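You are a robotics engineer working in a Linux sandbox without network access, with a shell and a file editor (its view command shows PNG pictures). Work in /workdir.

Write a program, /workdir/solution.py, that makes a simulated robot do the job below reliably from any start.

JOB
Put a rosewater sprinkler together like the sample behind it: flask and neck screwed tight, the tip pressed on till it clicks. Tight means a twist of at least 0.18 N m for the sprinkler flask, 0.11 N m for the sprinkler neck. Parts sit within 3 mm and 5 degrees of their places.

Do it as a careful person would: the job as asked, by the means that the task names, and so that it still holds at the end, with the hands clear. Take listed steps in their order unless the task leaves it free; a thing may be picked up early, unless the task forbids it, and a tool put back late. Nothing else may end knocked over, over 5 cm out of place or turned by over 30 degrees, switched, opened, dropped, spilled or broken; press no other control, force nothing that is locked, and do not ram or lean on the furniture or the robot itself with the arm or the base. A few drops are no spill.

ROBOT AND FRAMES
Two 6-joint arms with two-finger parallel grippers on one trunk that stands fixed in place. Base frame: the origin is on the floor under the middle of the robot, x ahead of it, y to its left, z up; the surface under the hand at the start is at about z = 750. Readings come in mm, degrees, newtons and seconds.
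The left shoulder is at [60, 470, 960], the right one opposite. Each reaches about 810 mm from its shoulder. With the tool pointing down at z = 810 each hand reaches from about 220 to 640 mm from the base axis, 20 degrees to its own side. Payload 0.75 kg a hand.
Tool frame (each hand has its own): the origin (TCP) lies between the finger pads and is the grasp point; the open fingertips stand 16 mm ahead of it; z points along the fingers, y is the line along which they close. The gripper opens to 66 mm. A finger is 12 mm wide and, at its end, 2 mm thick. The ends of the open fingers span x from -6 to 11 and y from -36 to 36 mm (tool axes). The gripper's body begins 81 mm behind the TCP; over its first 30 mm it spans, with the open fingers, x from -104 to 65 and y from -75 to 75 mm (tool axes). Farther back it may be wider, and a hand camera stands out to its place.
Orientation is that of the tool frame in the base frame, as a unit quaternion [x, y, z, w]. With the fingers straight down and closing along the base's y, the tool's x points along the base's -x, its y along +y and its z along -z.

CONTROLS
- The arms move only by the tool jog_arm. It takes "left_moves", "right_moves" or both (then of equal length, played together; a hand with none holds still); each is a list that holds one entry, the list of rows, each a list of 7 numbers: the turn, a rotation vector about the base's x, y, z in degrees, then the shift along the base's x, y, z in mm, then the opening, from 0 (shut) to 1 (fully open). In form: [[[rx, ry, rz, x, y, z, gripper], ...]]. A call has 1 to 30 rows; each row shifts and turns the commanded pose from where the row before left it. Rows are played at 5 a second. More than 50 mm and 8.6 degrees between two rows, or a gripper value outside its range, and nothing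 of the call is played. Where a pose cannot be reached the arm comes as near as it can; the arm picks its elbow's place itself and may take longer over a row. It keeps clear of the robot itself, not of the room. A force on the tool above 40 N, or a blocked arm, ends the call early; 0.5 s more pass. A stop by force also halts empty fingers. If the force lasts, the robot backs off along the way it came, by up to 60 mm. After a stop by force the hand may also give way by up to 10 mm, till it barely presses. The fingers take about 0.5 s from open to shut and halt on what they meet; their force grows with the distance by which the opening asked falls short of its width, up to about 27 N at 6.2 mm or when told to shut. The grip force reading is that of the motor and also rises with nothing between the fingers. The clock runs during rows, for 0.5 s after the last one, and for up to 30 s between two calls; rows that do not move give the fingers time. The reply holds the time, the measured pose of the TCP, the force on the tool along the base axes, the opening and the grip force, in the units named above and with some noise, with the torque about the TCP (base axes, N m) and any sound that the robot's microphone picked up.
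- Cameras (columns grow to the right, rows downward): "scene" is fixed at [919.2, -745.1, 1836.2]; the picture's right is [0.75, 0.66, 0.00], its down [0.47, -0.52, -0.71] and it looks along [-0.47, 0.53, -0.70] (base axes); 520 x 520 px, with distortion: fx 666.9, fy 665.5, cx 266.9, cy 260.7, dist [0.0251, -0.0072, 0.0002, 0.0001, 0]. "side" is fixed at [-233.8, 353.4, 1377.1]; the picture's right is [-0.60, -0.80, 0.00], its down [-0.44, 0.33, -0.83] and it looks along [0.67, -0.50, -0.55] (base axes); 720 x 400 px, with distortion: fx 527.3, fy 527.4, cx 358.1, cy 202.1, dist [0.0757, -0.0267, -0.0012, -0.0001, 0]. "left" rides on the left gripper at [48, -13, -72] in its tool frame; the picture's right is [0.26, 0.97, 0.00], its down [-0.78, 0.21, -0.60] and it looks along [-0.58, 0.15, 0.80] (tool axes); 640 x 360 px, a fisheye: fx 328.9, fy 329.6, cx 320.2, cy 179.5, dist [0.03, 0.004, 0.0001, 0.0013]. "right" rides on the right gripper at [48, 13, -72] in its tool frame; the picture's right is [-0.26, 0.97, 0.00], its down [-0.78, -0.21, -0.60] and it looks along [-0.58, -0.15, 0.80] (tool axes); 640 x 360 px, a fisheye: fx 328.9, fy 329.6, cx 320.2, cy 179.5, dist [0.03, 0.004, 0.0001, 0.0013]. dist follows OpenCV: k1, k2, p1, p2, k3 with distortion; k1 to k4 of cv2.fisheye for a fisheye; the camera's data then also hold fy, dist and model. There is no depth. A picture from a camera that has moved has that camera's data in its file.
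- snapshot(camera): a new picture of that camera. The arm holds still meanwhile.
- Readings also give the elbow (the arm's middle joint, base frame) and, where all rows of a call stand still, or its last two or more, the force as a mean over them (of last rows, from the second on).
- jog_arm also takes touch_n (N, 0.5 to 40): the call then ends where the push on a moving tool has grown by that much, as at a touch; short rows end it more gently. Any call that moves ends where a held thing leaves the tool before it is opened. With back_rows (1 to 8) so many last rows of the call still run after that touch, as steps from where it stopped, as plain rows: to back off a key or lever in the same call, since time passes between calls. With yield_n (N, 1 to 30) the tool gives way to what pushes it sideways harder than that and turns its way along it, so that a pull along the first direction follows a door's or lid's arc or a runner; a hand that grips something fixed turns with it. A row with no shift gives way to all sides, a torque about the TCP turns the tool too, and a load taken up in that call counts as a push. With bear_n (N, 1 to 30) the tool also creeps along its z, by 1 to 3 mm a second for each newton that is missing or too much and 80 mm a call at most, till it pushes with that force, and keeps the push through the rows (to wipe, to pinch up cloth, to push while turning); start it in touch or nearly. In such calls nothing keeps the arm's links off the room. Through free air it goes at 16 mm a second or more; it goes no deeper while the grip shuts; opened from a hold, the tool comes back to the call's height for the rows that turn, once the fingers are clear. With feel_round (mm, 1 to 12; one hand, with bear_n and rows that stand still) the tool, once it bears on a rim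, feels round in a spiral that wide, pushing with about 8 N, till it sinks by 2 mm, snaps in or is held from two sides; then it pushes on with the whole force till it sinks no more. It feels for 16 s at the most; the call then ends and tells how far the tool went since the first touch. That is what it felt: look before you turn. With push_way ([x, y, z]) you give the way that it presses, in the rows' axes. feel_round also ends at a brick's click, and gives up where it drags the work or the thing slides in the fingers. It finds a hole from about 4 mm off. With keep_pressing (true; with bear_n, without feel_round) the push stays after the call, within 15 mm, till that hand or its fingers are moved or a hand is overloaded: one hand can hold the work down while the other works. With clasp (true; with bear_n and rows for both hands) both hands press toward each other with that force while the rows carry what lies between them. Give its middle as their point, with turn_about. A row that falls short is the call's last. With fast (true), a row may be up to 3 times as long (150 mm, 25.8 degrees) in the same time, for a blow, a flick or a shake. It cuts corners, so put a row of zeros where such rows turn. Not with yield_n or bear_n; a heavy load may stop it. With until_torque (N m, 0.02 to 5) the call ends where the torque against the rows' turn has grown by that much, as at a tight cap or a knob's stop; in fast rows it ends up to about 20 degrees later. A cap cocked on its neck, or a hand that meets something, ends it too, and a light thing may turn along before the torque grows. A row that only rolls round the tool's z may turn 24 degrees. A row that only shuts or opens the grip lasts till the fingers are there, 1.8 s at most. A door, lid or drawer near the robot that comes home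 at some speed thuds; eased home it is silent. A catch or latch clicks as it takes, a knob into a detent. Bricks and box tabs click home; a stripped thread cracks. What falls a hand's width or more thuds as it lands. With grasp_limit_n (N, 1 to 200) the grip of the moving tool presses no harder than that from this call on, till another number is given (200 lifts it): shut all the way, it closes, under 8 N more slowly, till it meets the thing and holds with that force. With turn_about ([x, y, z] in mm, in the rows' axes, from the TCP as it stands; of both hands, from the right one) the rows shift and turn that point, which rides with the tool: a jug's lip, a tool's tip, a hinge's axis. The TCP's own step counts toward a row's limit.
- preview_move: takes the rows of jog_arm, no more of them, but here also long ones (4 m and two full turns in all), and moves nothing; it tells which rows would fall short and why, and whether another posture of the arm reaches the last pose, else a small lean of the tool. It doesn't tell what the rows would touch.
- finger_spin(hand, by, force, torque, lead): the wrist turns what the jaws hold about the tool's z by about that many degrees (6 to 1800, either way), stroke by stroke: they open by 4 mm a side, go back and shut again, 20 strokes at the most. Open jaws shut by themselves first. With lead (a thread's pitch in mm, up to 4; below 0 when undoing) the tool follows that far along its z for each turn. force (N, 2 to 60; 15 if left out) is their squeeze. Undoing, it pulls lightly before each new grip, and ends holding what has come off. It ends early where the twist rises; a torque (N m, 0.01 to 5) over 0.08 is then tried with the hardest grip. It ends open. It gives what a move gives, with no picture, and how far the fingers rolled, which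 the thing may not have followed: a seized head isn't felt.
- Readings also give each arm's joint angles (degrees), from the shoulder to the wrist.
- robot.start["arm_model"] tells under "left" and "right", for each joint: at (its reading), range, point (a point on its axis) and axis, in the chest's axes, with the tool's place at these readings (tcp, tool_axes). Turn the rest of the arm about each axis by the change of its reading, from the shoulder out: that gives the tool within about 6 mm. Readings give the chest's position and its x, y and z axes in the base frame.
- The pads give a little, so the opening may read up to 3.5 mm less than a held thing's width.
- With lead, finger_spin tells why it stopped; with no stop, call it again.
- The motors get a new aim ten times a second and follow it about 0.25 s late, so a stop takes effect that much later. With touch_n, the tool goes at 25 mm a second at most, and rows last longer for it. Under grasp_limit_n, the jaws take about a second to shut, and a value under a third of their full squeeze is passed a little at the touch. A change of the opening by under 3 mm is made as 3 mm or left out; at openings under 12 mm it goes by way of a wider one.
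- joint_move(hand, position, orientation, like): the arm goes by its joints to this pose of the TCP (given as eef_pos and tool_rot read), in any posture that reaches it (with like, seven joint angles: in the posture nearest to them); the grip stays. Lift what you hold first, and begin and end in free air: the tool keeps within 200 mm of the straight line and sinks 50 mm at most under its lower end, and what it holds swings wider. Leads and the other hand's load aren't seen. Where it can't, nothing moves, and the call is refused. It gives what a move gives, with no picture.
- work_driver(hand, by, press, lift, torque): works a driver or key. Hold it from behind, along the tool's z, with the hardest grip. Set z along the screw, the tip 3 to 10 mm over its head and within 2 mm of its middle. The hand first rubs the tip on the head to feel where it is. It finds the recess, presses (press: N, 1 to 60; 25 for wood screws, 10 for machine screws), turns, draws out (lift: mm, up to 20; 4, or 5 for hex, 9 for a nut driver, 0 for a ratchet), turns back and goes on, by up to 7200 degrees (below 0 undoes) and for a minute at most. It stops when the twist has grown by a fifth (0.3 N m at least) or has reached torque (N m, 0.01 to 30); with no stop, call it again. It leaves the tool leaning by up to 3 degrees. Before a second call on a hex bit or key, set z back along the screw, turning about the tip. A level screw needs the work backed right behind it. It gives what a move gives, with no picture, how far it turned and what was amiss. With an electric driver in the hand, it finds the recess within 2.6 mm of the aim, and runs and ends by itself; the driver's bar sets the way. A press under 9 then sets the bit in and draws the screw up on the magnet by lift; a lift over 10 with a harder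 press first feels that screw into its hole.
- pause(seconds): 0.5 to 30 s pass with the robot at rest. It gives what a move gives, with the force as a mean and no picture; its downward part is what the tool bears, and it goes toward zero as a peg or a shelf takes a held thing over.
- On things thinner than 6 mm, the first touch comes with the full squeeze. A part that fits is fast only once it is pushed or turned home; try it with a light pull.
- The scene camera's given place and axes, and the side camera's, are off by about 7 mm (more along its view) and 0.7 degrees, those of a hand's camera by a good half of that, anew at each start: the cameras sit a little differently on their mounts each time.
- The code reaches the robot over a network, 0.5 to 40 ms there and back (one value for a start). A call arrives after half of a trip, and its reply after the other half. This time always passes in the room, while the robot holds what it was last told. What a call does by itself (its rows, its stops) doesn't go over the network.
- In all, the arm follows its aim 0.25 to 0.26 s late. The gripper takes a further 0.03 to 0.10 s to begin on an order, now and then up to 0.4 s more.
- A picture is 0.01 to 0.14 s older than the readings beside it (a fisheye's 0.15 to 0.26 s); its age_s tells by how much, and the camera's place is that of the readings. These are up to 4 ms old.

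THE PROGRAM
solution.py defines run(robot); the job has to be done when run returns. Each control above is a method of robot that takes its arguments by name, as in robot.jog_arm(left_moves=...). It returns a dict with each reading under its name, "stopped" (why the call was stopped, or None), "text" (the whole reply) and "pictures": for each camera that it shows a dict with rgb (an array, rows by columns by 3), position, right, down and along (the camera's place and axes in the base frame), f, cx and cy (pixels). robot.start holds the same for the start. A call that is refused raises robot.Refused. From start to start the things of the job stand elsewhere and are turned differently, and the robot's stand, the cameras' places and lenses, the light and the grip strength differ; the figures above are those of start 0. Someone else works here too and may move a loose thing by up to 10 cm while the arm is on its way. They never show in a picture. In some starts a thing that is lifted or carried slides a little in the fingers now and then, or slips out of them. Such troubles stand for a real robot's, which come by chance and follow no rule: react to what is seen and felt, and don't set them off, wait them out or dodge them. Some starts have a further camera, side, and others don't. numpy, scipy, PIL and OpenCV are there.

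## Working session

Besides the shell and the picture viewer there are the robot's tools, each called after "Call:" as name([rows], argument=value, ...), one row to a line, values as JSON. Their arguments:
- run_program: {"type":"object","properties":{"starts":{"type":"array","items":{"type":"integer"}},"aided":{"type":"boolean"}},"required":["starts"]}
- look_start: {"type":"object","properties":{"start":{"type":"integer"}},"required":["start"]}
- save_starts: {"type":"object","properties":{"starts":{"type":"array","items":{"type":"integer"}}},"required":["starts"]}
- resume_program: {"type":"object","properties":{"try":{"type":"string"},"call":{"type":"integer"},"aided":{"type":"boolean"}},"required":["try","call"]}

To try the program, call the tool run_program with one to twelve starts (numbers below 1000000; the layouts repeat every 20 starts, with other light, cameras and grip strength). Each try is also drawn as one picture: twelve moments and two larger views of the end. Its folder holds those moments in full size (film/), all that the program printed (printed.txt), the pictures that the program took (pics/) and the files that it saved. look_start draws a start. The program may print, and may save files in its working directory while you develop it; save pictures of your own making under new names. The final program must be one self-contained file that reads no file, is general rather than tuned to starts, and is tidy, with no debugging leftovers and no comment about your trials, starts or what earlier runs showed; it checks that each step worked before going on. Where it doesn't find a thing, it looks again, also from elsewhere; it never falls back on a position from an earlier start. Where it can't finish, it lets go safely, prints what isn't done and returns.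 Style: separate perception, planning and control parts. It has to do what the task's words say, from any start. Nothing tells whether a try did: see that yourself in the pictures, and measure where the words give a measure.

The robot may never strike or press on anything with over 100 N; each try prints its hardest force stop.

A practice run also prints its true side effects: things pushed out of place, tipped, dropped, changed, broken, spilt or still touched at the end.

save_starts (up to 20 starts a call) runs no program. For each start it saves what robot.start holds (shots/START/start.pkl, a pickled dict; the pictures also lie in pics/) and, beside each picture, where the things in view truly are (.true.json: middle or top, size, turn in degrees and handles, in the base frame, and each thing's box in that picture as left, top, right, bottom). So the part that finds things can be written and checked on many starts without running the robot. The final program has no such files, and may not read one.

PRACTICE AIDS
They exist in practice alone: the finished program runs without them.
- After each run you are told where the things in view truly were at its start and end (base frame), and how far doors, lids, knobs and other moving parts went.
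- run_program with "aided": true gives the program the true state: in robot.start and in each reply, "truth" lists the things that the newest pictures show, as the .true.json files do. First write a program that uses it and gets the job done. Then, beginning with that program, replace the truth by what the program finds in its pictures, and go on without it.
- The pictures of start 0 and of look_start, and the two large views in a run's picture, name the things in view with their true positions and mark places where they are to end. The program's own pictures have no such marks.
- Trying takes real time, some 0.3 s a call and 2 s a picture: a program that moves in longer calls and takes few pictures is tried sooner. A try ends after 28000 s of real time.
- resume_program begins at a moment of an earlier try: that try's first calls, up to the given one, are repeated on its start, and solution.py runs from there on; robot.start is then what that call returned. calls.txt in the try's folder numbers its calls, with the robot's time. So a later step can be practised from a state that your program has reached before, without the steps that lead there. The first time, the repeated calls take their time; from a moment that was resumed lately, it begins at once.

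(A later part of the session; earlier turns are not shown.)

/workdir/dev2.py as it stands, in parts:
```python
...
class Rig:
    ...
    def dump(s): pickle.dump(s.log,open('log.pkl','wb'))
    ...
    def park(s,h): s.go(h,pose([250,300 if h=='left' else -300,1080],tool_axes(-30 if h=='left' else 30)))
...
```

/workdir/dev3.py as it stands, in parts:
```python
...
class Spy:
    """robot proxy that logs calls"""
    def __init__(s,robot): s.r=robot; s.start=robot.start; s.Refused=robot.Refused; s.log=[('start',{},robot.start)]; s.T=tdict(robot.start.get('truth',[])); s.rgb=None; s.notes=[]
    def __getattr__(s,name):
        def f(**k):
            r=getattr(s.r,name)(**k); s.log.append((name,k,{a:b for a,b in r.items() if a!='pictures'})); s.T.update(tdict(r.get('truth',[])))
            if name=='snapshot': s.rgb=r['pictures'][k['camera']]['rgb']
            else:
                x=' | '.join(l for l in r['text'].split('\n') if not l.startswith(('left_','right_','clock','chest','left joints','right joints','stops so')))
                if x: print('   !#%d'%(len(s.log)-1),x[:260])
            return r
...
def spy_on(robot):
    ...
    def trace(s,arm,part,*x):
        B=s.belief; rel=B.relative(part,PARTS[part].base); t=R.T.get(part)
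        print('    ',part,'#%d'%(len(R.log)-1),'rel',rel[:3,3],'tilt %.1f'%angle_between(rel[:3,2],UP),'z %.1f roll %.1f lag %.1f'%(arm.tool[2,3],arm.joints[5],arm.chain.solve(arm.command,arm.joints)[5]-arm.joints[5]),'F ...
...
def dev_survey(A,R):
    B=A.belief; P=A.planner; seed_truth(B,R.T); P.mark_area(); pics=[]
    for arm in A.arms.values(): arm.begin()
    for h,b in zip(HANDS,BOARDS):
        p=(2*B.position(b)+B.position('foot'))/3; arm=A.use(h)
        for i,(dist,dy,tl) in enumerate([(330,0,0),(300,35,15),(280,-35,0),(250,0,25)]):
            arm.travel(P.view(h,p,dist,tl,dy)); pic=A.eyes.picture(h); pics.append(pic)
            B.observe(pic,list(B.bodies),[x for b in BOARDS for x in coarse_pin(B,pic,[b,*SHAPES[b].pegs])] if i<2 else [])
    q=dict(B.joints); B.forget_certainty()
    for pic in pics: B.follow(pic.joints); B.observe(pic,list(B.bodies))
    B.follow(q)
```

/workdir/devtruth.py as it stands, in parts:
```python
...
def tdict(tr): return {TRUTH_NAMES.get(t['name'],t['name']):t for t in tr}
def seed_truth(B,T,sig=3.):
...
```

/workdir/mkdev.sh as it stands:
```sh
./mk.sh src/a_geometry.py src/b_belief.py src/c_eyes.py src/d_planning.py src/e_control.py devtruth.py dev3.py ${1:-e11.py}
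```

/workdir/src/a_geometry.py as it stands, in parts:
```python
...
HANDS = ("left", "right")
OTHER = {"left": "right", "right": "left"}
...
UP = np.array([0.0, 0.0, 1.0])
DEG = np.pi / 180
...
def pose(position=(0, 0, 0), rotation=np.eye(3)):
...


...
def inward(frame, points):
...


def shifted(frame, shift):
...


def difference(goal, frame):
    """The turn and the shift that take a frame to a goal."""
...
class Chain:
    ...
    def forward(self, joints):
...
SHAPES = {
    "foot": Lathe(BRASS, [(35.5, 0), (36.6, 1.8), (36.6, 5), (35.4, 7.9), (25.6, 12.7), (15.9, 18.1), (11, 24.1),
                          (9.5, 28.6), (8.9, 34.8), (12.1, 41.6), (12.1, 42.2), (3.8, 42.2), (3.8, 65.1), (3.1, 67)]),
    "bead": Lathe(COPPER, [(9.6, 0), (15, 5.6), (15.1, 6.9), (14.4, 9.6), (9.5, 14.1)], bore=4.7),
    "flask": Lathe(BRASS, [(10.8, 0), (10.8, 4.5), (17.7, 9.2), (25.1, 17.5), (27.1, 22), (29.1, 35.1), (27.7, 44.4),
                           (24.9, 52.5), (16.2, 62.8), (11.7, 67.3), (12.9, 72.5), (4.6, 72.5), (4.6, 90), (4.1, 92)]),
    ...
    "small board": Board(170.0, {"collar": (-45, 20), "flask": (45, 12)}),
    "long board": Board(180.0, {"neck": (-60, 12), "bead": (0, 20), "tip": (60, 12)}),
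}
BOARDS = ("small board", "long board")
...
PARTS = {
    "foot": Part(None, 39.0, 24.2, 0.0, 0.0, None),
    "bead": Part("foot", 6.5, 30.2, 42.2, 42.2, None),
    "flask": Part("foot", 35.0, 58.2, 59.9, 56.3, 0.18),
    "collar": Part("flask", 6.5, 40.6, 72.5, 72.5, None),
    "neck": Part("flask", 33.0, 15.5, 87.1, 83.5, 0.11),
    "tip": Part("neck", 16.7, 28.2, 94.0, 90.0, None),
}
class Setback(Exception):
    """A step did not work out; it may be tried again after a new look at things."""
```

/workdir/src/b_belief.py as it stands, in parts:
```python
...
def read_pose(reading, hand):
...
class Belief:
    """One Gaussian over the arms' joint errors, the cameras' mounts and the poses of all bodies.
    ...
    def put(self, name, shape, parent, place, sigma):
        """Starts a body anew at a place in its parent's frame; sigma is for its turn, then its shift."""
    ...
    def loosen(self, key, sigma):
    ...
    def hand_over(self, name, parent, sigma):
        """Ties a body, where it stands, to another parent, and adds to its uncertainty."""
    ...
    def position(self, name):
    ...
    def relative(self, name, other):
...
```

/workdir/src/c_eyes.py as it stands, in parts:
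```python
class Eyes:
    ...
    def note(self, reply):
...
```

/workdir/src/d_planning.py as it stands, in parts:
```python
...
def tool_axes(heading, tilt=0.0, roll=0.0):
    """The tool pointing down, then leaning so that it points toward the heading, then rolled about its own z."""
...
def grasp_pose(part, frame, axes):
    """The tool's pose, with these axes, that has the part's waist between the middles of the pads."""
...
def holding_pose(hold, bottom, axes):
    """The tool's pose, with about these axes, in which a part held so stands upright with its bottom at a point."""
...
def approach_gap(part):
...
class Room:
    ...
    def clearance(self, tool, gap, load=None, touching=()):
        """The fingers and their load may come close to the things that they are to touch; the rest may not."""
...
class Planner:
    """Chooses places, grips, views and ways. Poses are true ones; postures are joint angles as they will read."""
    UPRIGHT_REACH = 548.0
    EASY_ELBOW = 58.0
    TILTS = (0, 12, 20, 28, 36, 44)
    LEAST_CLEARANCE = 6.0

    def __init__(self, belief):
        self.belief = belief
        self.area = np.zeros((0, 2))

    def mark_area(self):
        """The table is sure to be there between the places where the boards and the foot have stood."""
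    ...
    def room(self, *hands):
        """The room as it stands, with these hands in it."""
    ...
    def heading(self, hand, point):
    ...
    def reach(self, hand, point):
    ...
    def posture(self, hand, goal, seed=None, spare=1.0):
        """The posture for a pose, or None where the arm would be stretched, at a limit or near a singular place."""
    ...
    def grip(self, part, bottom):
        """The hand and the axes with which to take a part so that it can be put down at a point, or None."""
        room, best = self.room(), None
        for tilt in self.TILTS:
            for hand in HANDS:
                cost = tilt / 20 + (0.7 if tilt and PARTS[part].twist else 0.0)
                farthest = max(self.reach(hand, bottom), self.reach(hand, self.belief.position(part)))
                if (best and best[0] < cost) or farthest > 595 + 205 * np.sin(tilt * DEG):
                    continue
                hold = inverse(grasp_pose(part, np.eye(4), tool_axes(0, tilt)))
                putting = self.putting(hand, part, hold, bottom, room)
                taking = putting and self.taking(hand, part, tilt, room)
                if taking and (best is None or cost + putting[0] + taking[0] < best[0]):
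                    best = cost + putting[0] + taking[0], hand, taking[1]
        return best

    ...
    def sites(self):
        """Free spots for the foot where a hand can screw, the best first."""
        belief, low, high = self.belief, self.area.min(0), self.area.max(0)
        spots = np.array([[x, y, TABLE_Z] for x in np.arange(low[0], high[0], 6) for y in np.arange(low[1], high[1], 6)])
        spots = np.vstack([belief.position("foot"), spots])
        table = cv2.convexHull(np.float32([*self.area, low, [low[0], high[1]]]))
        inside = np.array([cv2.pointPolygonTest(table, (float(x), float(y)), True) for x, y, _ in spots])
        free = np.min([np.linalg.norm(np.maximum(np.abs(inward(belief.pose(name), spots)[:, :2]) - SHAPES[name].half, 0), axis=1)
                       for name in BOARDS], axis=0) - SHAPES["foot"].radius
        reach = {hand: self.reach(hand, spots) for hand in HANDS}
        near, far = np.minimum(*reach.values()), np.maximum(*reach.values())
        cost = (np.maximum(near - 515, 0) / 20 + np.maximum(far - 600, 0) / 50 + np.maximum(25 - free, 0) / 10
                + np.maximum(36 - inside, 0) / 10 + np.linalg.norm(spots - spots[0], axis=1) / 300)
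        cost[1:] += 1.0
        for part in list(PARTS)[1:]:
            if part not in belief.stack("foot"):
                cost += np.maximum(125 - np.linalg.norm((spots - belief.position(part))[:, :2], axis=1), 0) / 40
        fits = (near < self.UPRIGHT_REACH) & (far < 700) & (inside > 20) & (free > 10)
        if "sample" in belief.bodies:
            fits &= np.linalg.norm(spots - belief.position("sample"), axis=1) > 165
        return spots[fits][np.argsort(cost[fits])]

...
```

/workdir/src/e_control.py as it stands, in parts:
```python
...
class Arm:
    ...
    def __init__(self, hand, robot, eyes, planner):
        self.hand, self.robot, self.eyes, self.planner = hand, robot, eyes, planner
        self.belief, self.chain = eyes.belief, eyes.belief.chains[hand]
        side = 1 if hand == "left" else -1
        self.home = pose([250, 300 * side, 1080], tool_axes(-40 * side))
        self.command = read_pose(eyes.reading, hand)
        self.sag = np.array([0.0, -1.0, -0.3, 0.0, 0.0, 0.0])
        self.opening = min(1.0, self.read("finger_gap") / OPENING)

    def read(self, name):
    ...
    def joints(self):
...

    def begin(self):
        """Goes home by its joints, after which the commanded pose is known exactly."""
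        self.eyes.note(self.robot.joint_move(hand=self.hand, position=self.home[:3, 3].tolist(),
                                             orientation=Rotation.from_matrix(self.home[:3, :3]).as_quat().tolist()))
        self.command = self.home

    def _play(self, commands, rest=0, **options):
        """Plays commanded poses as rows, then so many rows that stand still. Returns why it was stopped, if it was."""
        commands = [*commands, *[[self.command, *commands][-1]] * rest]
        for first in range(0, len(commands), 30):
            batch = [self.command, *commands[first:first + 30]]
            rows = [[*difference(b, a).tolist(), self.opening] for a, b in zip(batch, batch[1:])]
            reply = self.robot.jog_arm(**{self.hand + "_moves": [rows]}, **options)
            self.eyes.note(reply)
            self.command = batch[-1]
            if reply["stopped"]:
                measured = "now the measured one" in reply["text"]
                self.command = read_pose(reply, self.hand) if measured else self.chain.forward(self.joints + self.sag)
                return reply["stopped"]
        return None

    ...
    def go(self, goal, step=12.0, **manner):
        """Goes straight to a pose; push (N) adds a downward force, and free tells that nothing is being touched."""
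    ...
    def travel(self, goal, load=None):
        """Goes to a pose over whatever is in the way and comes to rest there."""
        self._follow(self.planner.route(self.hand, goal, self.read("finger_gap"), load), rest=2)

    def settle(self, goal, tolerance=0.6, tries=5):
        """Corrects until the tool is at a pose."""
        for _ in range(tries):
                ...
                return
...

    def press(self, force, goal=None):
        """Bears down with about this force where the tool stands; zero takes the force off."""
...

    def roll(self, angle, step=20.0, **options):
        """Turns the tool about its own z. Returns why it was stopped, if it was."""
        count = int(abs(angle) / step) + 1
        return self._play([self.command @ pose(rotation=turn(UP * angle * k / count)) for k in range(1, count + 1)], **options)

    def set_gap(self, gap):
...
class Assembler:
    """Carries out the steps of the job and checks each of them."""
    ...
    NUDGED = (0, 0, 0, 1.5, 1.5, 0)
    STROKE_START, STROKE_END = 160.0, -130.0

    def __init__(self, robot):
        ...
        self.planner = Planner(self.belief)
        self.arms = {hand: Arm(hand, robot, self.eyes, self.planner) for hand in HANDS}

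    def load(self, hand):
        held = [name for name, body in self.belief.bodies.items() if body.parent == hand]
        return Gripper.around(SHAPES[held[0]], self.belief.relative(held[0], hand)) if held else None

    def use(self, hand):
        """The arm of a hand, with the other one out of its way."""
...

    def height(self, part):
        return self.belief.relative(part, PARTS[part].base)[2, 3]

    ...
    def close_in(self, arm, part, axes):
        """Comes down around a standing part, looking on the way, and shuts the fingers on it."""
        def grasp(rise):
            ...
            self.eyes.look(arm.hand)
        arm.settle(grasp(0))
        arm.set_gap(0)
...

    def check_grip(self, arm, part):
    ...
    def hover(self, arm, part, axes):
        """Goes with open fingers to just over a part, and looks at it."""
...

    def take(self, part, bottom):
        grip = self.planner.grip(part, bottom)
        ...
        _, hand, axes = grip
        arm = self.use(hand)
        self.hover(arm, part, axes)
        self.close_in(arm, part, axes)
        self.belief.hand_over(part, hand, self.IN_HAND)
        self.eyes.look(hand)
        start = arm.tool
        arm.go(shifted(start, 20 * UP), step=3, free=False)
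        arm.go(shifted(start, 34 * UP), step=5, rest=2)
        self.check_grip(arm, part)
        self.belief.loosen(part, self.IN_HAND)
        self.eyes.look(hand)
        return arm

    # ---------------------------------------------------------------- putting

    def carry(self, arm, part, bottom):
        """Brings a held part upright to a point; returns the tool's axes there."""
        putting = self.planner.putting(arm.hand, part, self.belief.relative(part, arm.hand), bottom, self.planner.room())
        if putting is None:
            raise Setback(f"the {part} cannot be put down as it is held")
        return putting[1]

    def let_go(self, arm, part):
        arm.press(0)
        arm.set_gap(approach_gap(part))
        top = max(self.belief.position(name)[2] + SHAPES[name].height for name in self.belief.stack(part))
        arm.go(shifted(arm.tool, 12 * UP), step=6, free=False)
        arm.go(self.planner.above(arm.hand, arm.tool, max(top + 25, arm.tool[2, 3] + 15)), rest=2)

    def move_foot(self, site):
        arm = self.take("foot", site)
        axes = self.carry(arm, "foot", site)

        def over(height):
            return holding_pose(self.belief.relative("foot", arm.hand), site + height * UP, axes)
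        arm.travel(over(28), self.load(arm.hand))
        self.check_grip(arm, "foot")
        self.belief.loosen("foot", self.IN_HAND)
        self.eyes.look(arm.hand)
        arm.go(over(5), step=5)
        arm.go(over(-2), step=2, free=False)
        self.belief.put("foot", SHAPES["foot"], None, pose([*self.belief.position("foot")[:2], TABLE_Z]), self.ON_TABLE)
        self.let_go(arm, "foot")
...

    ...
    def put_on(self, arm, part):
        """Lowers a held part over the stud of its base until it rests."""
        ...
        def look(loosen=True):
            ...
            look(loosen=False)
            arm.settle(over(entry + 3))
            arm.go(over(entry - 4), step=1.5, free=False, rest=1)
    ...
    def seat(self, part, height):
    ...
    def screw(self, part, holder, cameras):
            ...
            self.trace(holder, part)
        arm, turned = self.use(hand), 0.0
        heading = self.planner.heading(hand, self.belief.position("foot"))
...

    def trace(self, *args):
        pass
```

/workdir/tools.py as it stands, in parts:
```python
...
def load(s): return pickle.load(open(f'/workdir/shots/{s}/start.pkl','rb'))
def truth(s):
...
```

```bash
cd /workdir && export OMP_NUM_THREADS=1 && cat > t9.py <<'E'
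import time,sys
for f in('src/a_geometry.py','src/b_belief.py','src/d_planning.py','devtruth.py'): exec(open(f).read())
from tools import *
for s in map(int,sys.argv[1:]):
    S=load(s); T=tdict(list(truth(s).values())); B=Belief(S); seed_truth(B,T); P=Planner(B); P.mark_area()
    print(s,{n:B.position(n)[:2].round() for n in B.bodies})
    B.put('foot',SHAPES['foot'],None,pose(P.sites()[0]),[.1]*6); room=P.room(); fr=B.pose('bead')
    for hand in HANDS:
        print(hand,'reach',P.reach(hand,fr[:3,3]),'heading',P.heading(hand,fr[:3,3]),'offsets',list(range(-160,161,20)))
        for tilt in(-20,-12,0,12,20,28,36):
            row=''
            for off in range(-160,161,20):
                tool=grasp_pose('bead',fr,tool_axes(P.heading(hand,fr[:3,3])+off,tilt)); j=P.posture(hand,tool)
                row+='   .  ' if j is None else '%5.0f '%min(room.clearance(shifted(tool,k*15*UP),54,None,('bead','long board')) for k in range(3))
            print('%4d'%tilt,row)
E
python t9.py 17 0 19 6
```

```text
17 {'small board': array([367., 185.]), 'collar': array([369., 140.]), 'flask': array([365., 230.]), 'long board': array([ 458., -159.]), 'neck': array([ 433., -214.]), 'bead': array([ 458., -159.]), 'tip': array([ 483., -104.]), 'foot': array([497.,  49.])}
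left reach 744.2885260434961 heading -57.68290602016483 offsets [-160, -140, -120, -100, -80, -60, -40, -20, 0, 20, 40, 60, 80, 100, 120, 140, 160]
 -20    .     .     .     .     .     .     .     .     .     .     .     .     .     .     .     .     .  
 -12    .     .     .     .     .     .     .     .     .     .     .     .     .     .     .     .     .  
   0    .     .     .     .     .     .     .     .     .     .     .     .     .     .     .     .     .  
  12    .     .     .     .     .     .     .     .     .     .     .     .     .     .     .     .     .  
  20    .     .     .     .     .     .     .     .     .     .     .     .     .     .     .     .     .  
  28    .     .     .     .     .     .     .     .     .     .     .     .     .     .     .     .     .  
  36    .     .     .     .     .     .     .     .     .     .     .     .     .     .     .     .     .  
right reach 505.0202075164913 heading 38.011304781013465 offsets [-160, -140, -120, -100, -80, -60, -40, -20, 0, 20, 40, 60, 80, 100, 120, 140, 160]
 -20    .     .     .     .    -16   -10     1     8    11    17    16     9     7    .     .     .     .  
 -12    .     .     .     .    -16   -13    -1     6    -1     3     2    -1     9    .     .     .     .  
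   0    .     .     .     .    -14   -14   -13     5   -10   -13   -13    -6     1    .     .     .     .  
  12    .     .     .     .     -6   -13   -18   -10    -9   -16   -15    -6   -14    .     .     .     .  
  20    .     .     .     .     -0   -12   -17   -16    -8   -10   -10    -9   -16    .     .     .     .  
  28    .     .     .     .     -1    -7   -18   -18    .    -14   -13   -11    .     .     .     .     .  
  36    .     .     .     .     .     -4   -14    .     .     .    -14   -12    .     .     .     .     .  
0 {'small board': array([382., 226.]), 'collar': array([376., 181.]), 'flask': array([388., 271.]), 'long board': array([ 344., -173.]), 'neck': array([ 344., -233.]), 'bead': array([ 344., -173.]), 'tip': array([ 344., -113.]), 'foot': array([413.,  57.])}
left reach 703.0643864682665 heading -66.14924991995179 offsets [-160, -140, -120, -100, -80, -60, -40, -20, 0, 20, 40, 60, 80, 100, 120, 140, 160]
 -20    .     .     .     .     .     .     .     .     .     .     .     .     .     .     .     .     .  
 -12    .     .     .     .     .     .     .     .     .     .     .     .     .     .     .     .     .  
   0    .     .     .     .     .     .     .     .     .     .     .     .     .     .     .     .     .  
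  12    .     .     .     .     .     .     .     .     .     .     .     .     .     .     .     .     .  
  20    .     .     .     .     .     .     .     .     .     .     .     .     .     .     .     .     .  
  28    .     .     .     .     .     .     .     .     .     .     .     .     .     .     .     .     .  
  36    .     .     .     .     .     .     .     21     8     2    .     .     .     .     .     .     .  
right reach 410.853706713229 heading 46.288348022319504 offsets [-160, -140, -120, -100, -80, -60, -40, -20, 0, 20, 40, 60, 80, 100, 120, 140, 160]
 -20    .     .     .     .    -17   -15    -5    -0     7    13    17    15     8    .     .     .     .  
 -12    .     .     .     .    -18   -15   -11     1     3    -0     3     1    -2    .     .     .     .  
   0    .     .     .     .     -5   -14   -14    -9     2   -13   -13   -13    -3    .     .     .     .  
  12    .     .     .     .      4   -10   -14   -18    -7   -11   -16   -14    -4    .     .     .     .  
  20    .     .     .     .      2    -2   -13    .     .     .    -10   -10   -12    .     .     .     .  
  28    .     .     .     .     .      0   -11    .     .     .    -14   -13    .     .     .     .     .  
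  36    .     .     .     .     .      0    -5    .     .     .    -15   -14    .     .     .     .     .  
19 {'small board': array([433., 217.]), 'collar': array([440., 173.]), 'flask': array([426., 261.]), 'long board': array([ 347., -123.]), 'neck': array([ 334., -181.]), 'bead': array([ 347., -123.]), 'tip': array([360., -65.]), 'foot': array([457.,  54.])}
left reach 658.8468866132707 heading -64.18557354596454 offsets [-160, -140, -120, -100, -80, -60, -40, -20, 0, 20, 40, 60, 80, 100, 120, 140, 160]
 -20    .     .     .     .     .     .     .     .     .     .     .     .     .     .     .     .     .  
 -12    .     .     .     .     .     .     .     .     .     .     .     .     .     .     .     .     .  
   0    .     .     .     .     .     .     .     .     .     .     .     .     .     .     .     .     .  
  12    .     .     .     .     .     .     .     .     .     .     .     .     .     .     .     .     .  
  20    .     .     .     .     .     .     .     .     14    .     .     .     .     .     .     .     .  
  28    .     .     .     .     .     .     27    15     9    -1    -0    .     .     .     .     .     .  
  36    .     .     .     .     .     .     23    12     4    -2     1    .     .     .     .     .     .  
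right reach 450.16799086563225 heading 50.407908027832306 offsets [-160, -140, -120, -100, -80, -60, -40, -20, 0, 20, 40, 60, 80, 100, 120, 140, 160]
 -20    .     .     .     .    -16    -9     1     8    11    17    15     9     6    .     .     .     .  
 -12    .     .     .     .    -16   -12    -0     6    -1     3     2    -1     9    .     .     .     .  
   0    .     .     .     .    -15   -14   -12     5   -11   -13   -13    -5    -0    .     .     .     .  
  12    .     .     .     .     -7   -13   -17    -9   -10   -16   -15    -6   -15    .     .     .     .  
  20    .     .     .     .     -1   -12   -18   -16    -8   -10   -10    -9   -16    .     .     .     .  
  28    .     .     .     .     .     -8   -17    .     .     .    -13   -12    .     .     .     .     .  
  36    .     .     .     .     .     -5   -15    .     .     .    -14   -12    .     .     .     .     .  
6 {'small board': array([358., 273.]), 'collar': array([332., 237.]), 'flask': array([384., 309.]), 'long board': array([433., -69.]), 'neck': array([ 438., -129.]), 'bead': array([433., -69.]), 'tip': array([428.,  -9.]), 'foot': array([417., 101.])}
left reach 655.6729748891591 heading -55.30650447668041 offsets [-160, -140, -120, -100, -80, -60, -40, -20, 0, 20, 40, 60, 80, 100, 120, 140, 160]
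 -20     7    .     .     .     .     .     .     .     .     .     .     .     .     .     .     .     16 
 -12    .     .     .     .     .     .     .     .     .     .     .     .     .     .     .     .     .  
   0    .     .     .     .     .     .     .     .     .     .     .     .     .     .     .     .     .  
  12    .     .     .     .     .     .     .     .     .     .     .     .     .     .     .     .     .  
  20    .     .     .     .     .     .     .     25    16     7    .     .     .     .     .     .     .  
  28    .     .     .     .     .     .     21    21    11     3    -1    .     .     .     .     .     .  
  36    .     .     .     .     .     .     17    17     6    -2    -2    .     .     .     .     .     .  
right reach 547.7216902770967 heading 47.04936857040469 offsets [-160, -140, -120, -100, -80, -60, -40, -20, 0, 20, 40, 60, 80, 100, 120, 140, 160]
 -20    .     .     .     .    -16   -16    .     .     .     .     .     16     9    .     .     .     .  
 -12    .     .     .     .    -16   -16   -13    -0    .     -1     3     2    -1    .     .     .     .  
   0    .     .     .     .     -2   -14   -14   -13     5   -11   -13   -13    -6    .     .     .     .  
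  12    .     .     .     .      7    -6   -13   -17   -10    -9   -16   -15    -6    .     .     .     .  
  20    .     .     .     .      5    -0   -12   -17   -16    -8   -10   -10    -9    .     .     .     .  
  28    .     .     .     .      2    -1    -7   -18    .    -11   -14   -13   -12    .     .     .     .  
  36    .     .     .     .     .     -1    -4    .     .     .    -15   -14    .     .     .     .     .  
```

```bash
cd /workdir && export OMP_NUM_THREADS=1 && python t7.py 17 0 8 6 && ls runs/026_start7 | tail -5; ls runs/026_start7/*/ 2>/dev/null | head
```

```text
o98.jpg
o99.jpg
pics
printed.txt
solution.py
runs/026_start7/film/:
00_0s.png
01_27s.png
02_52s.png
03_89s.png
04_119s.png
05_153s.png
06_200s.png
07_257s.png
08_320s.png
```

View /workdir/v/a.png

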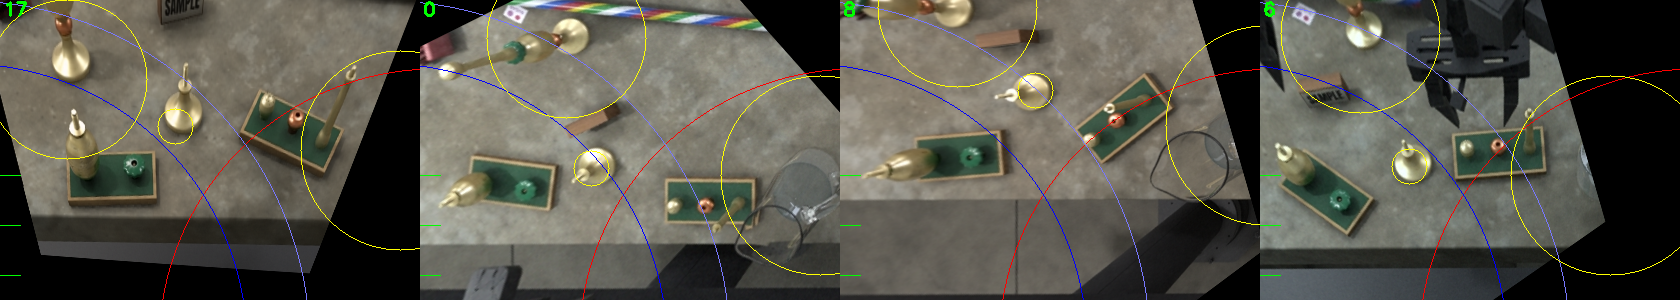

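```bash
cd /workdir && export OMP_NUM_THREADS=1 && python - <<'E'
import re
p='src/d_planning.py'; s=open(p).read()
s=s.replace("TILTS = (0, 12, 20, 28, 36, 44)","TILTS = (0, 12, 20, -20, 28, -28, 36, 44)")
s=s.replace("cost = tilt / 20 + (0.7","cost = abs(tilt) / 20 + (0.7").replace("205 * np.sin(tilt * DEG)","205 * np.sin(abs(tilt) * DEG)")
old=s[s.index("        free = np.min([np.linalg.norm(np.maximum(np.abs(inward(belief.pose(name), spots)"):s.index("        reach = {hand: self.reach(hand, spots)")]
s=s.replace(old,"""        ways = np.linspace(spots[0], spots, 16)
        along = np.min([np.linalg.norm(np.maximum(np.abs(inward(belief.pose(name), ways)[..., :2]) - SHAPES[name].half, 0), axis=2)
                        for name in BOARDS], axis=0) - SHAPES["foot"].radius
        free, passable = along[-1], along.min(0) >= min(8.0, along[0, 0] - 0.5)
""")
s=s.replace("& (inside > 20) & (free > 10)","& (inside > 20) & (free > 10) & passable")
s=s.replace('"""Free spots for the foot where a hand can screw, the best first."""','"""Free spots that the foot can be slid to and where a hand can screw, the best first."""')
open(p,'w').write(s)
p='src/a_geometry.py'; s=open(p).read()
s=s.replace("15.5, 87.1, 83.5, 0.11","15.5, 87.6, 83.5, 0.11").replace("28.2, 94.0, 90.0","28.2, 96.0, 90.0")
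open(p,'w').write(s)
E
python t8.py
```

```text
 0 move  61 site 352,48 L513 R595 | foot l 0/ -40 0.3 | bead l36/ -20 5.7 | flas l 0/ -40 0.3 | coll l 0/  20 0.2 | neck r20/ -40 2.9 | tip r20/   0 1.9 3.5s
 1 move 115 site 353,48 L513 R595 | foot r20/   0 1.0 | bead r12/ -80 1.7 | flas l 0/ -40 0.3 | coll l 0/   0 0.0 | neck r12/   0 2.8 | tip l28/  20 2.1 3.0s
 2 move 124 site 335,63 L491 R600 | foot l 0/ -40 0.7 | bead r12/ -80 1.8 | flas l 0/ -40 0.3 | coll l 0/   0 0.0 | neck r20/ -80 3.0 | tip r20/   0 2.1 4.0s
 3 move 110 site 319,-40 L572 R501 | foot r20/   0 1.0 | bead r20/  60 2.5 | flas l 0/   0 1.1 | coll l12/  20 1.0 | neck r 0/  40 0.3 | tip r20/  60 2.2 3.5s
 4 move 132 site 329,-33 L570 R512 | foot r12/  20 0.9 | bead r12/ -80 1.7 | flas l 0/ -20 1.2 | coll l12/   0 0.7 | neck r 0/  20 0.4 | tip r 0/ -40 1.0 1.1s
 5 move  36 site 400,-41 L614 R547 | foot r12/   0 0.6 | bead r12/ -80 1.9 | flas l20/   0 2.6 | coll l20/   0 1.0 | neck r 0/  40 1.2 | tip r28/  60 2.8 3.0s
 6 move  97 site 325,65 L483 R598 | foot l 0/ -20 1.3 | bead l28/ -20 3.7 | flas l 0/   0 1.5 | coll l 0/   0 0.3 | neck r12/ -40 3.6 | tip r20/   0 2.0 5.8s
 7 move 113 site 298,69 L465 R589 | foot l 0/ -39 0.3 | bead l20/   0 1.8 | flas l 0/ -20 0.2 | coll l 0/  20 0.2 | neck r12/ -40 2.9 | tip r20/   0 1.9 4.2s
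 8 move 162 site 421,-60 L641 R546 | foot l36/   0 2.1 | bead r12/ -60 1.4 | flas l20/  20 3.3 | coll l28/  20 2.3 | neck r 0/  80 1.5 | tip r28/  80 2.8 4.5s
 9 move   0 site 402,141 L474 R699 | foot l 0/ -20 0.3 | bead l20/ -20 1.7 | flas l 0/  20 0.6 | coll l 0/  40 0.4 | neck l36/   0 2.5 | tip l12/ -20 0.9 1.6s
10 move 115 site 344,-42 L585 R513 | foot r20/   0 1.0 | bead r12/ -80 1.8 | flas l12/  40 2.0 | coll l12/   0 0.7 | neck r 0/  40 0.3 | tip r 0/ -20 0.8 1.6s
11 move  82 site 382,99 L491 R653 | foot l 0/ -60 0.6 | bead l20/ -20 3.1 | flas l 0/ -40 0.3 | coll l 0/  40 0.3 | neck l36/   0 3.2 | tip l20/  60 3.1 5.0s
12 move   0 site 447,109 L529 R696 | foot l 0/ -40 0.7 | bead l20/   0 1.7 | flas l 0/   0 0.3 | coll l12/  20 1.0 | neck l36/   0 3.4 | tip l12/   0 0.6 1.5s
13 move  85 site 318,67 L479 R595 | foot l 0/   0 0.0 | bead l20/ -20 2.6 | flas l 0/ -40 0.3 | coll l 0/ -20 0.2 | neck r20/ -80 3.1 | tip r28/   0 1.4 4.3s
14 move 105 site 407,-67 L640 R531 | foot r20/   0 1.0 | bead r12/ -80 1.8 | flas l20/   0 3.2 | coll l28/   0 2.1 | neck r 0/  40 0.6 | tip r20/  40 2.0 4.5s
15 move 105 site 339,117 L450 R650 | foot l 0/ -40 0.3 | bead l20/   0 1.0 | flas l 0/ -20 0.2 | coll l 0/   0 0.0 | neck l36/   0 2.5 | tip l 0/  80 2.9 3.4s
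16 move  82 site 383,94 L495 R650 | foot l20/   0 1.0 | bead l20/   0 2.5 | flas l 0/ -40 0.3 | coll l12/ -20 1.0 | neck l36/   0 3.4 | tip l12/  60 2.3 5.5s
17 move 173 site 354,-49 L597 R513 | foot l20/   0 1.0 | bead r20/  40 2.9 | flas l12/  20 2.1 | coll l20/   0 1.0 | neck r 0/  20 0.2 | tip r12/   0 0.6 1.7s
18 move  83 site 345,-42 L586 R513 | foot r 0/  40 0.5 | bead r12/ -80 1.7 | flas l12/  20 1.9 | coll l12/   0 0.9 | neck r 0/  60 0.5 | tip r 0/ -20 0.9 1.1s
19 move 120 site 337,61 L493 R598 | foot l 0/ -60 1.4 | bead l28/ -20 4.4 | flas l 0/ -40 0.4 | coll l 0/ -20 0.2 | neck r20/ -60 3.0 | tip r20/   0 2.3 6.1s
```

```bash
cd /workdir && export OMP_NUM_THREADS=1 && python - <<'E'
p='src/e_control.py'; s=open(p).read()
def rep(a,b,cnt=1):
    global s
    assert s.count(a)>=1,a
    s=s.replace(a,b)
def between(a,b,new):
    global s
    i=s.index(a); j=s.index(b,i); s=s[:i]+new+s[j:]
rep("""        self.command = read_pose(eyes.reading, hand)
""","""        self.command, self.command_known = read_pose(eyes.reading, hand), False
""")
between("    def begin(self):","    def _play(",'''    def jump(self, command):
        """Goes to a pose by the joints, after which the commanded pose is known exactly."""
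        like = np.insert(self.joints, 2, 0.0).tolist()
        try:
            reply = self.robot.joint_move(hand=self.hand, position=command[:3, 3].tolist(), like=like,
                                          orientation=Rotation.from_matrix(command[:3, :3]).as_quat().tolist())
        except self.robot.Refused:
            return
        self.eyes.note(reply)
        self.command, self.command_known = command, not reply["stopped"]

    def recover_command(self):
        """A stop leaves the commanded pose unknown; this, in free air, makes it known again."""
        if not self.command_known:
            self.jump(self.command)

''')
between("                measured = ","                return reply[\"stopped\"]","""                self.command, self.command_known = self.chain.forward(self.joints + self.sag), False
""")
rep("""gap"), load), rest=2)
""","""gap"), load), rest=2)
        self.recover_command()
""")
between("    def settle(","    def press(",'''    def settle(self, goal, leeway, tolerance=0.6, tries=4):
        """Corrects until the tool is at a pose, or up to so much above or below it."""
        for _ in range(tries):
            miss = difference(goal, self.tool)
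            if np.linalg.norm(miss[3:5]) < tolerance and abs(miss[5]) < leeway and np.abs(miss[:2]).max() < tolerance:
                return
            self.go(shifted(goal, -miss[5] * UP) if 0 < miss[5] < leeway else goal, step=2.0)

''')
rep("""    def roll(self, angle, step=20.0, **options):""","""    def roll(self, angle, step=20.0, rest=0, **options):""")
rep("""for k in range(1, count + 1)], **options)""","""for k in range(1, count + 1)],
                          rest, **options)""")
rep("arm.settle(grasp(0))","arm.settle(grasp(0), 1.2)")
rep("arm.settle(over(entry + 3))","arm.settle(over(entry + 3.5), 2.2)")
between("    def take(self, part, bottom):","        start = arm.tool\n",'''    def grasp(self, part, bottom):
        """Shuts a hand on a part in a way that lets it bring the part to a point. Returns the arm."""
        grip = self.planner.grip(part, bottom)
        if grip is None:
            raise Setback(f"no grip for the {part} is in reach")
        _, hand, axes = grip
        arm = self.use(hand)
        self.hover(arm, part, axes)
        self.close_in(arm, part, axes)
        self.belief.hand_over(part, hand, self.IN_HAND)
        self.eyes.look(hand)
        return arm

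    def lift(self, arm, part):
''')
rep("""        self.belief.loosen(part, self.IN_HAND)
        self.eyes.look(hand)
        return arm
""","""        self.belief.loosen(part, self.IN_HAND)
        self.eyes.look(arm.hand)
""")
between("    def move_foot(self, site):","        self.belief.put(\"foot\"",'''    def move_foot(self, site):
        """Slides the foot over the table: it is too heavy to be lifted at arm's length."""
        arm = self.grasp("foot", site)
        axes = self.carry(arm, "foot", site)

        def over(height):
            return holding_pose(self.belief.relative("foot", arm.hand), site + height * UP, axes)
        arm.go(over(0), step=5, push=-self.FOOT_WEIGHT, free=False, rest=1)
        self.trace(arm, "foot")
        self.check_grip(arm, "foot")
        arm.go(over(-1), step=2, free=False, rest=1)
        self.trace(arm, "foot")
''')
rep("""    STROKE_START, STROKE_END = 160.0, -130.0
""","""    FOOT_WEIGHT = 4.0
    STROKE_START, STROKE_END = 160.0, -150.0
    FREE_TURN = 1040.0
    WRIST_FRICTION = 0.04
""")
rep("""for hand in HANDS}

    def load(""","""for hand in HANDS}
        self.turned = {}

    def load(""")
between("    def use(self, hand):","    def height(",'''    def park(self, hand):
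        arm = self.arms[hand]
        if np.linalg.norm((arm.tool - arm.home)[:3, 3]) > 40:
            arm.travel(arm.home, self.load(hand))

    def use(self, hand):
        """The arm of a hand, with the other one out of its way."""
        self.park(OTHER[hand])
        return self.arms[hand]

''')
between("        arm, turned = self.use(hand), 0.0","    def trace(",'''        arm = self.use(hand)
        heading = self.planner.heading(hand, self.belief.position("foot"))
        if not holding:
            self.hover(arm, part, tool_axes(heading))
        self.turned[part] = 0.0
        for _ in range(8):
            if not holding:
                arm.go(shifted(grasp_pose(part, self.belief.pose(part), tool_axes(heading + arm.joints[5])), 26 * UP))
                arm.recover_command()
                arm.roll(arm.joints[5] - self.STROKE_START)
                self.close_in(arm, part, tool_axes(heading + self.STROKE_START))
            holding = False
            tight = self.stroke(arm, part)
            self.trace(arm, part, self.turned[part])
            self.belief.loosen("foot", self.NUDGED)
            self.belief.loosen(part, (0, 0, 0, 0, 0, 1.0))
            if tight:
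                self.let_go(arm, part)
                self.eyes.look(hand)
                self.trace(arm, part)
                return
            arm.press(0)
            arm.set_gap(approach_gap(part))
            arm.go(shifted(arm.tool, 10 * UP), step=6, free=False)
        raise Setback(f"the {part} does not get tight")

    def stroke(self, arm, part):
        """Turns a gripped part on as far as the wrist goes, slowly where the thread may end. Returns whether it is tight."""
        arm.press(6)
        start = arm.joints[5]
        quick = min(start - self.STROKE_END, self.FREE_TURN - self.turned[part])
        if quick > 10:
            stopped = arm.roll(quick, until_torque=0.1)
            self.turned[part] += start - arm.joints[5]
            if stopped:
                self.turned[part] = max(self.turned[part], self.FREE_TURN)
                return False
        if arm.joints[5] < self.STROKE_END + 40:
            return False
        arm.press(8)
        needed, twists = PARTS[part].twist, [0.0]
        while arm.joints[5] > self.STROKE_END:
            step = 12.0 if twists[-1] < 0.04 else 4.0
            if arm.roll(step, rest=3):
                return False
            self.turned[part] += step
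            twists.append(arm.read("torque")[2] - self.WRIST_FRICTION)
            self.trace(arm, part, self.turned[part])
            if np.mean(twists[-2:]) > 1.4 * needed or (len(twists) > 12 and np.mean(twists[-10:]) > 1.1 * needed):
                return True
        return False

    # ---------------------------------------------------------------- pressing

    def press_home(self, arm, part):
        """Pushes a held part down, harder and harder, until it clicks."""
        start = arm.tool
        for force in (6, 9, 11, 13, 15, 17):
            arm.press(force, pose([*start[:2, 3], arm.tool[2, 3]], start[:3, :3]))
            self.trace(arm, part, force)
            if "heard" in self.eyes.reading["text"]:
                return True
        return False

''')
open(p,'w').write(s)
p='dev3.py'; s=open(p).read()
rep("for arm in A.arms.values(): arm.begin()","for arm in A.arms.values(): arm.jump(arm.home)")
rep("rel=B.relative(part,PARTS[part].base);","rel=B.relative(part,PARTS[part].base) if part!='foot' else B.pose(part);")
rep("""s.T.update(tdict(r.get('truth',[])))""","""N=tdict(r.get('truth',[]))
            for n,t in N.items():
                if n in s.T and n not in s.busy and np.linalg.norm(np.subtract(t['centre'],s.T[n]['centre']))>4: print('   MOVED #%d'%(len(s.log)-1),n,s.T[n]['centre'],t['centre'],t['yaw']-s.T[n]['yaw'],t['tilt'])
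            s.T.update(N)""")
rep("s.notes=[]","s.busy=[]")
open(p,'w').write(s)
E
cat > e11.py <<'E'
def run(robot):
    R=spy_on(robot); A=Assembler(R); B=A.belief; P=A.planner
    try:
        dev_survey(A,R); site=P.sites()[0]; print('site',site,B.position('foot'))
        if np.linalg.norm(site-B.position('foot'))>1: R.busy=['foot']; A.move_foot(site); print('foot at',B.position('foot'),R.T['foot']['centre'])
        for part in list(PARTS)[1:]:
            R.busy=[part]; p=PARTS[part]; arm=A.grasp(part,B.position(p.base)+p.loose*UP); A.lift(arm,part); print('TOOK',part,arm.hand); cams=A.put_on(arm,part); A.seat(part,p.loose)
            if p.twist: A.screw(part,arm,cams)
            elif part=='tip':
                print('CLICK',A.press_home(arm,part)); A.let_go(arm,part); A.seat(part,p.home); [A.eyes.look(c) for c in cams]; A.trace(arm,part)
            else: A.let_go(arm,part); [A.eyes.look(c) for c in cams]; A.trace(arm,part)
        for h in HANDS: A.park(h)
        print('DONE')
    except Setback as e:
        print('SETBACK',e)
        for c in ('scene',*HANDS): R.snapshot(camera=c)
    finally: pickle.dump(R.log,open('log.pkl','wb'))
E
./mkdev.sh && python -c "import solution"
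```

```text
(no output)
```

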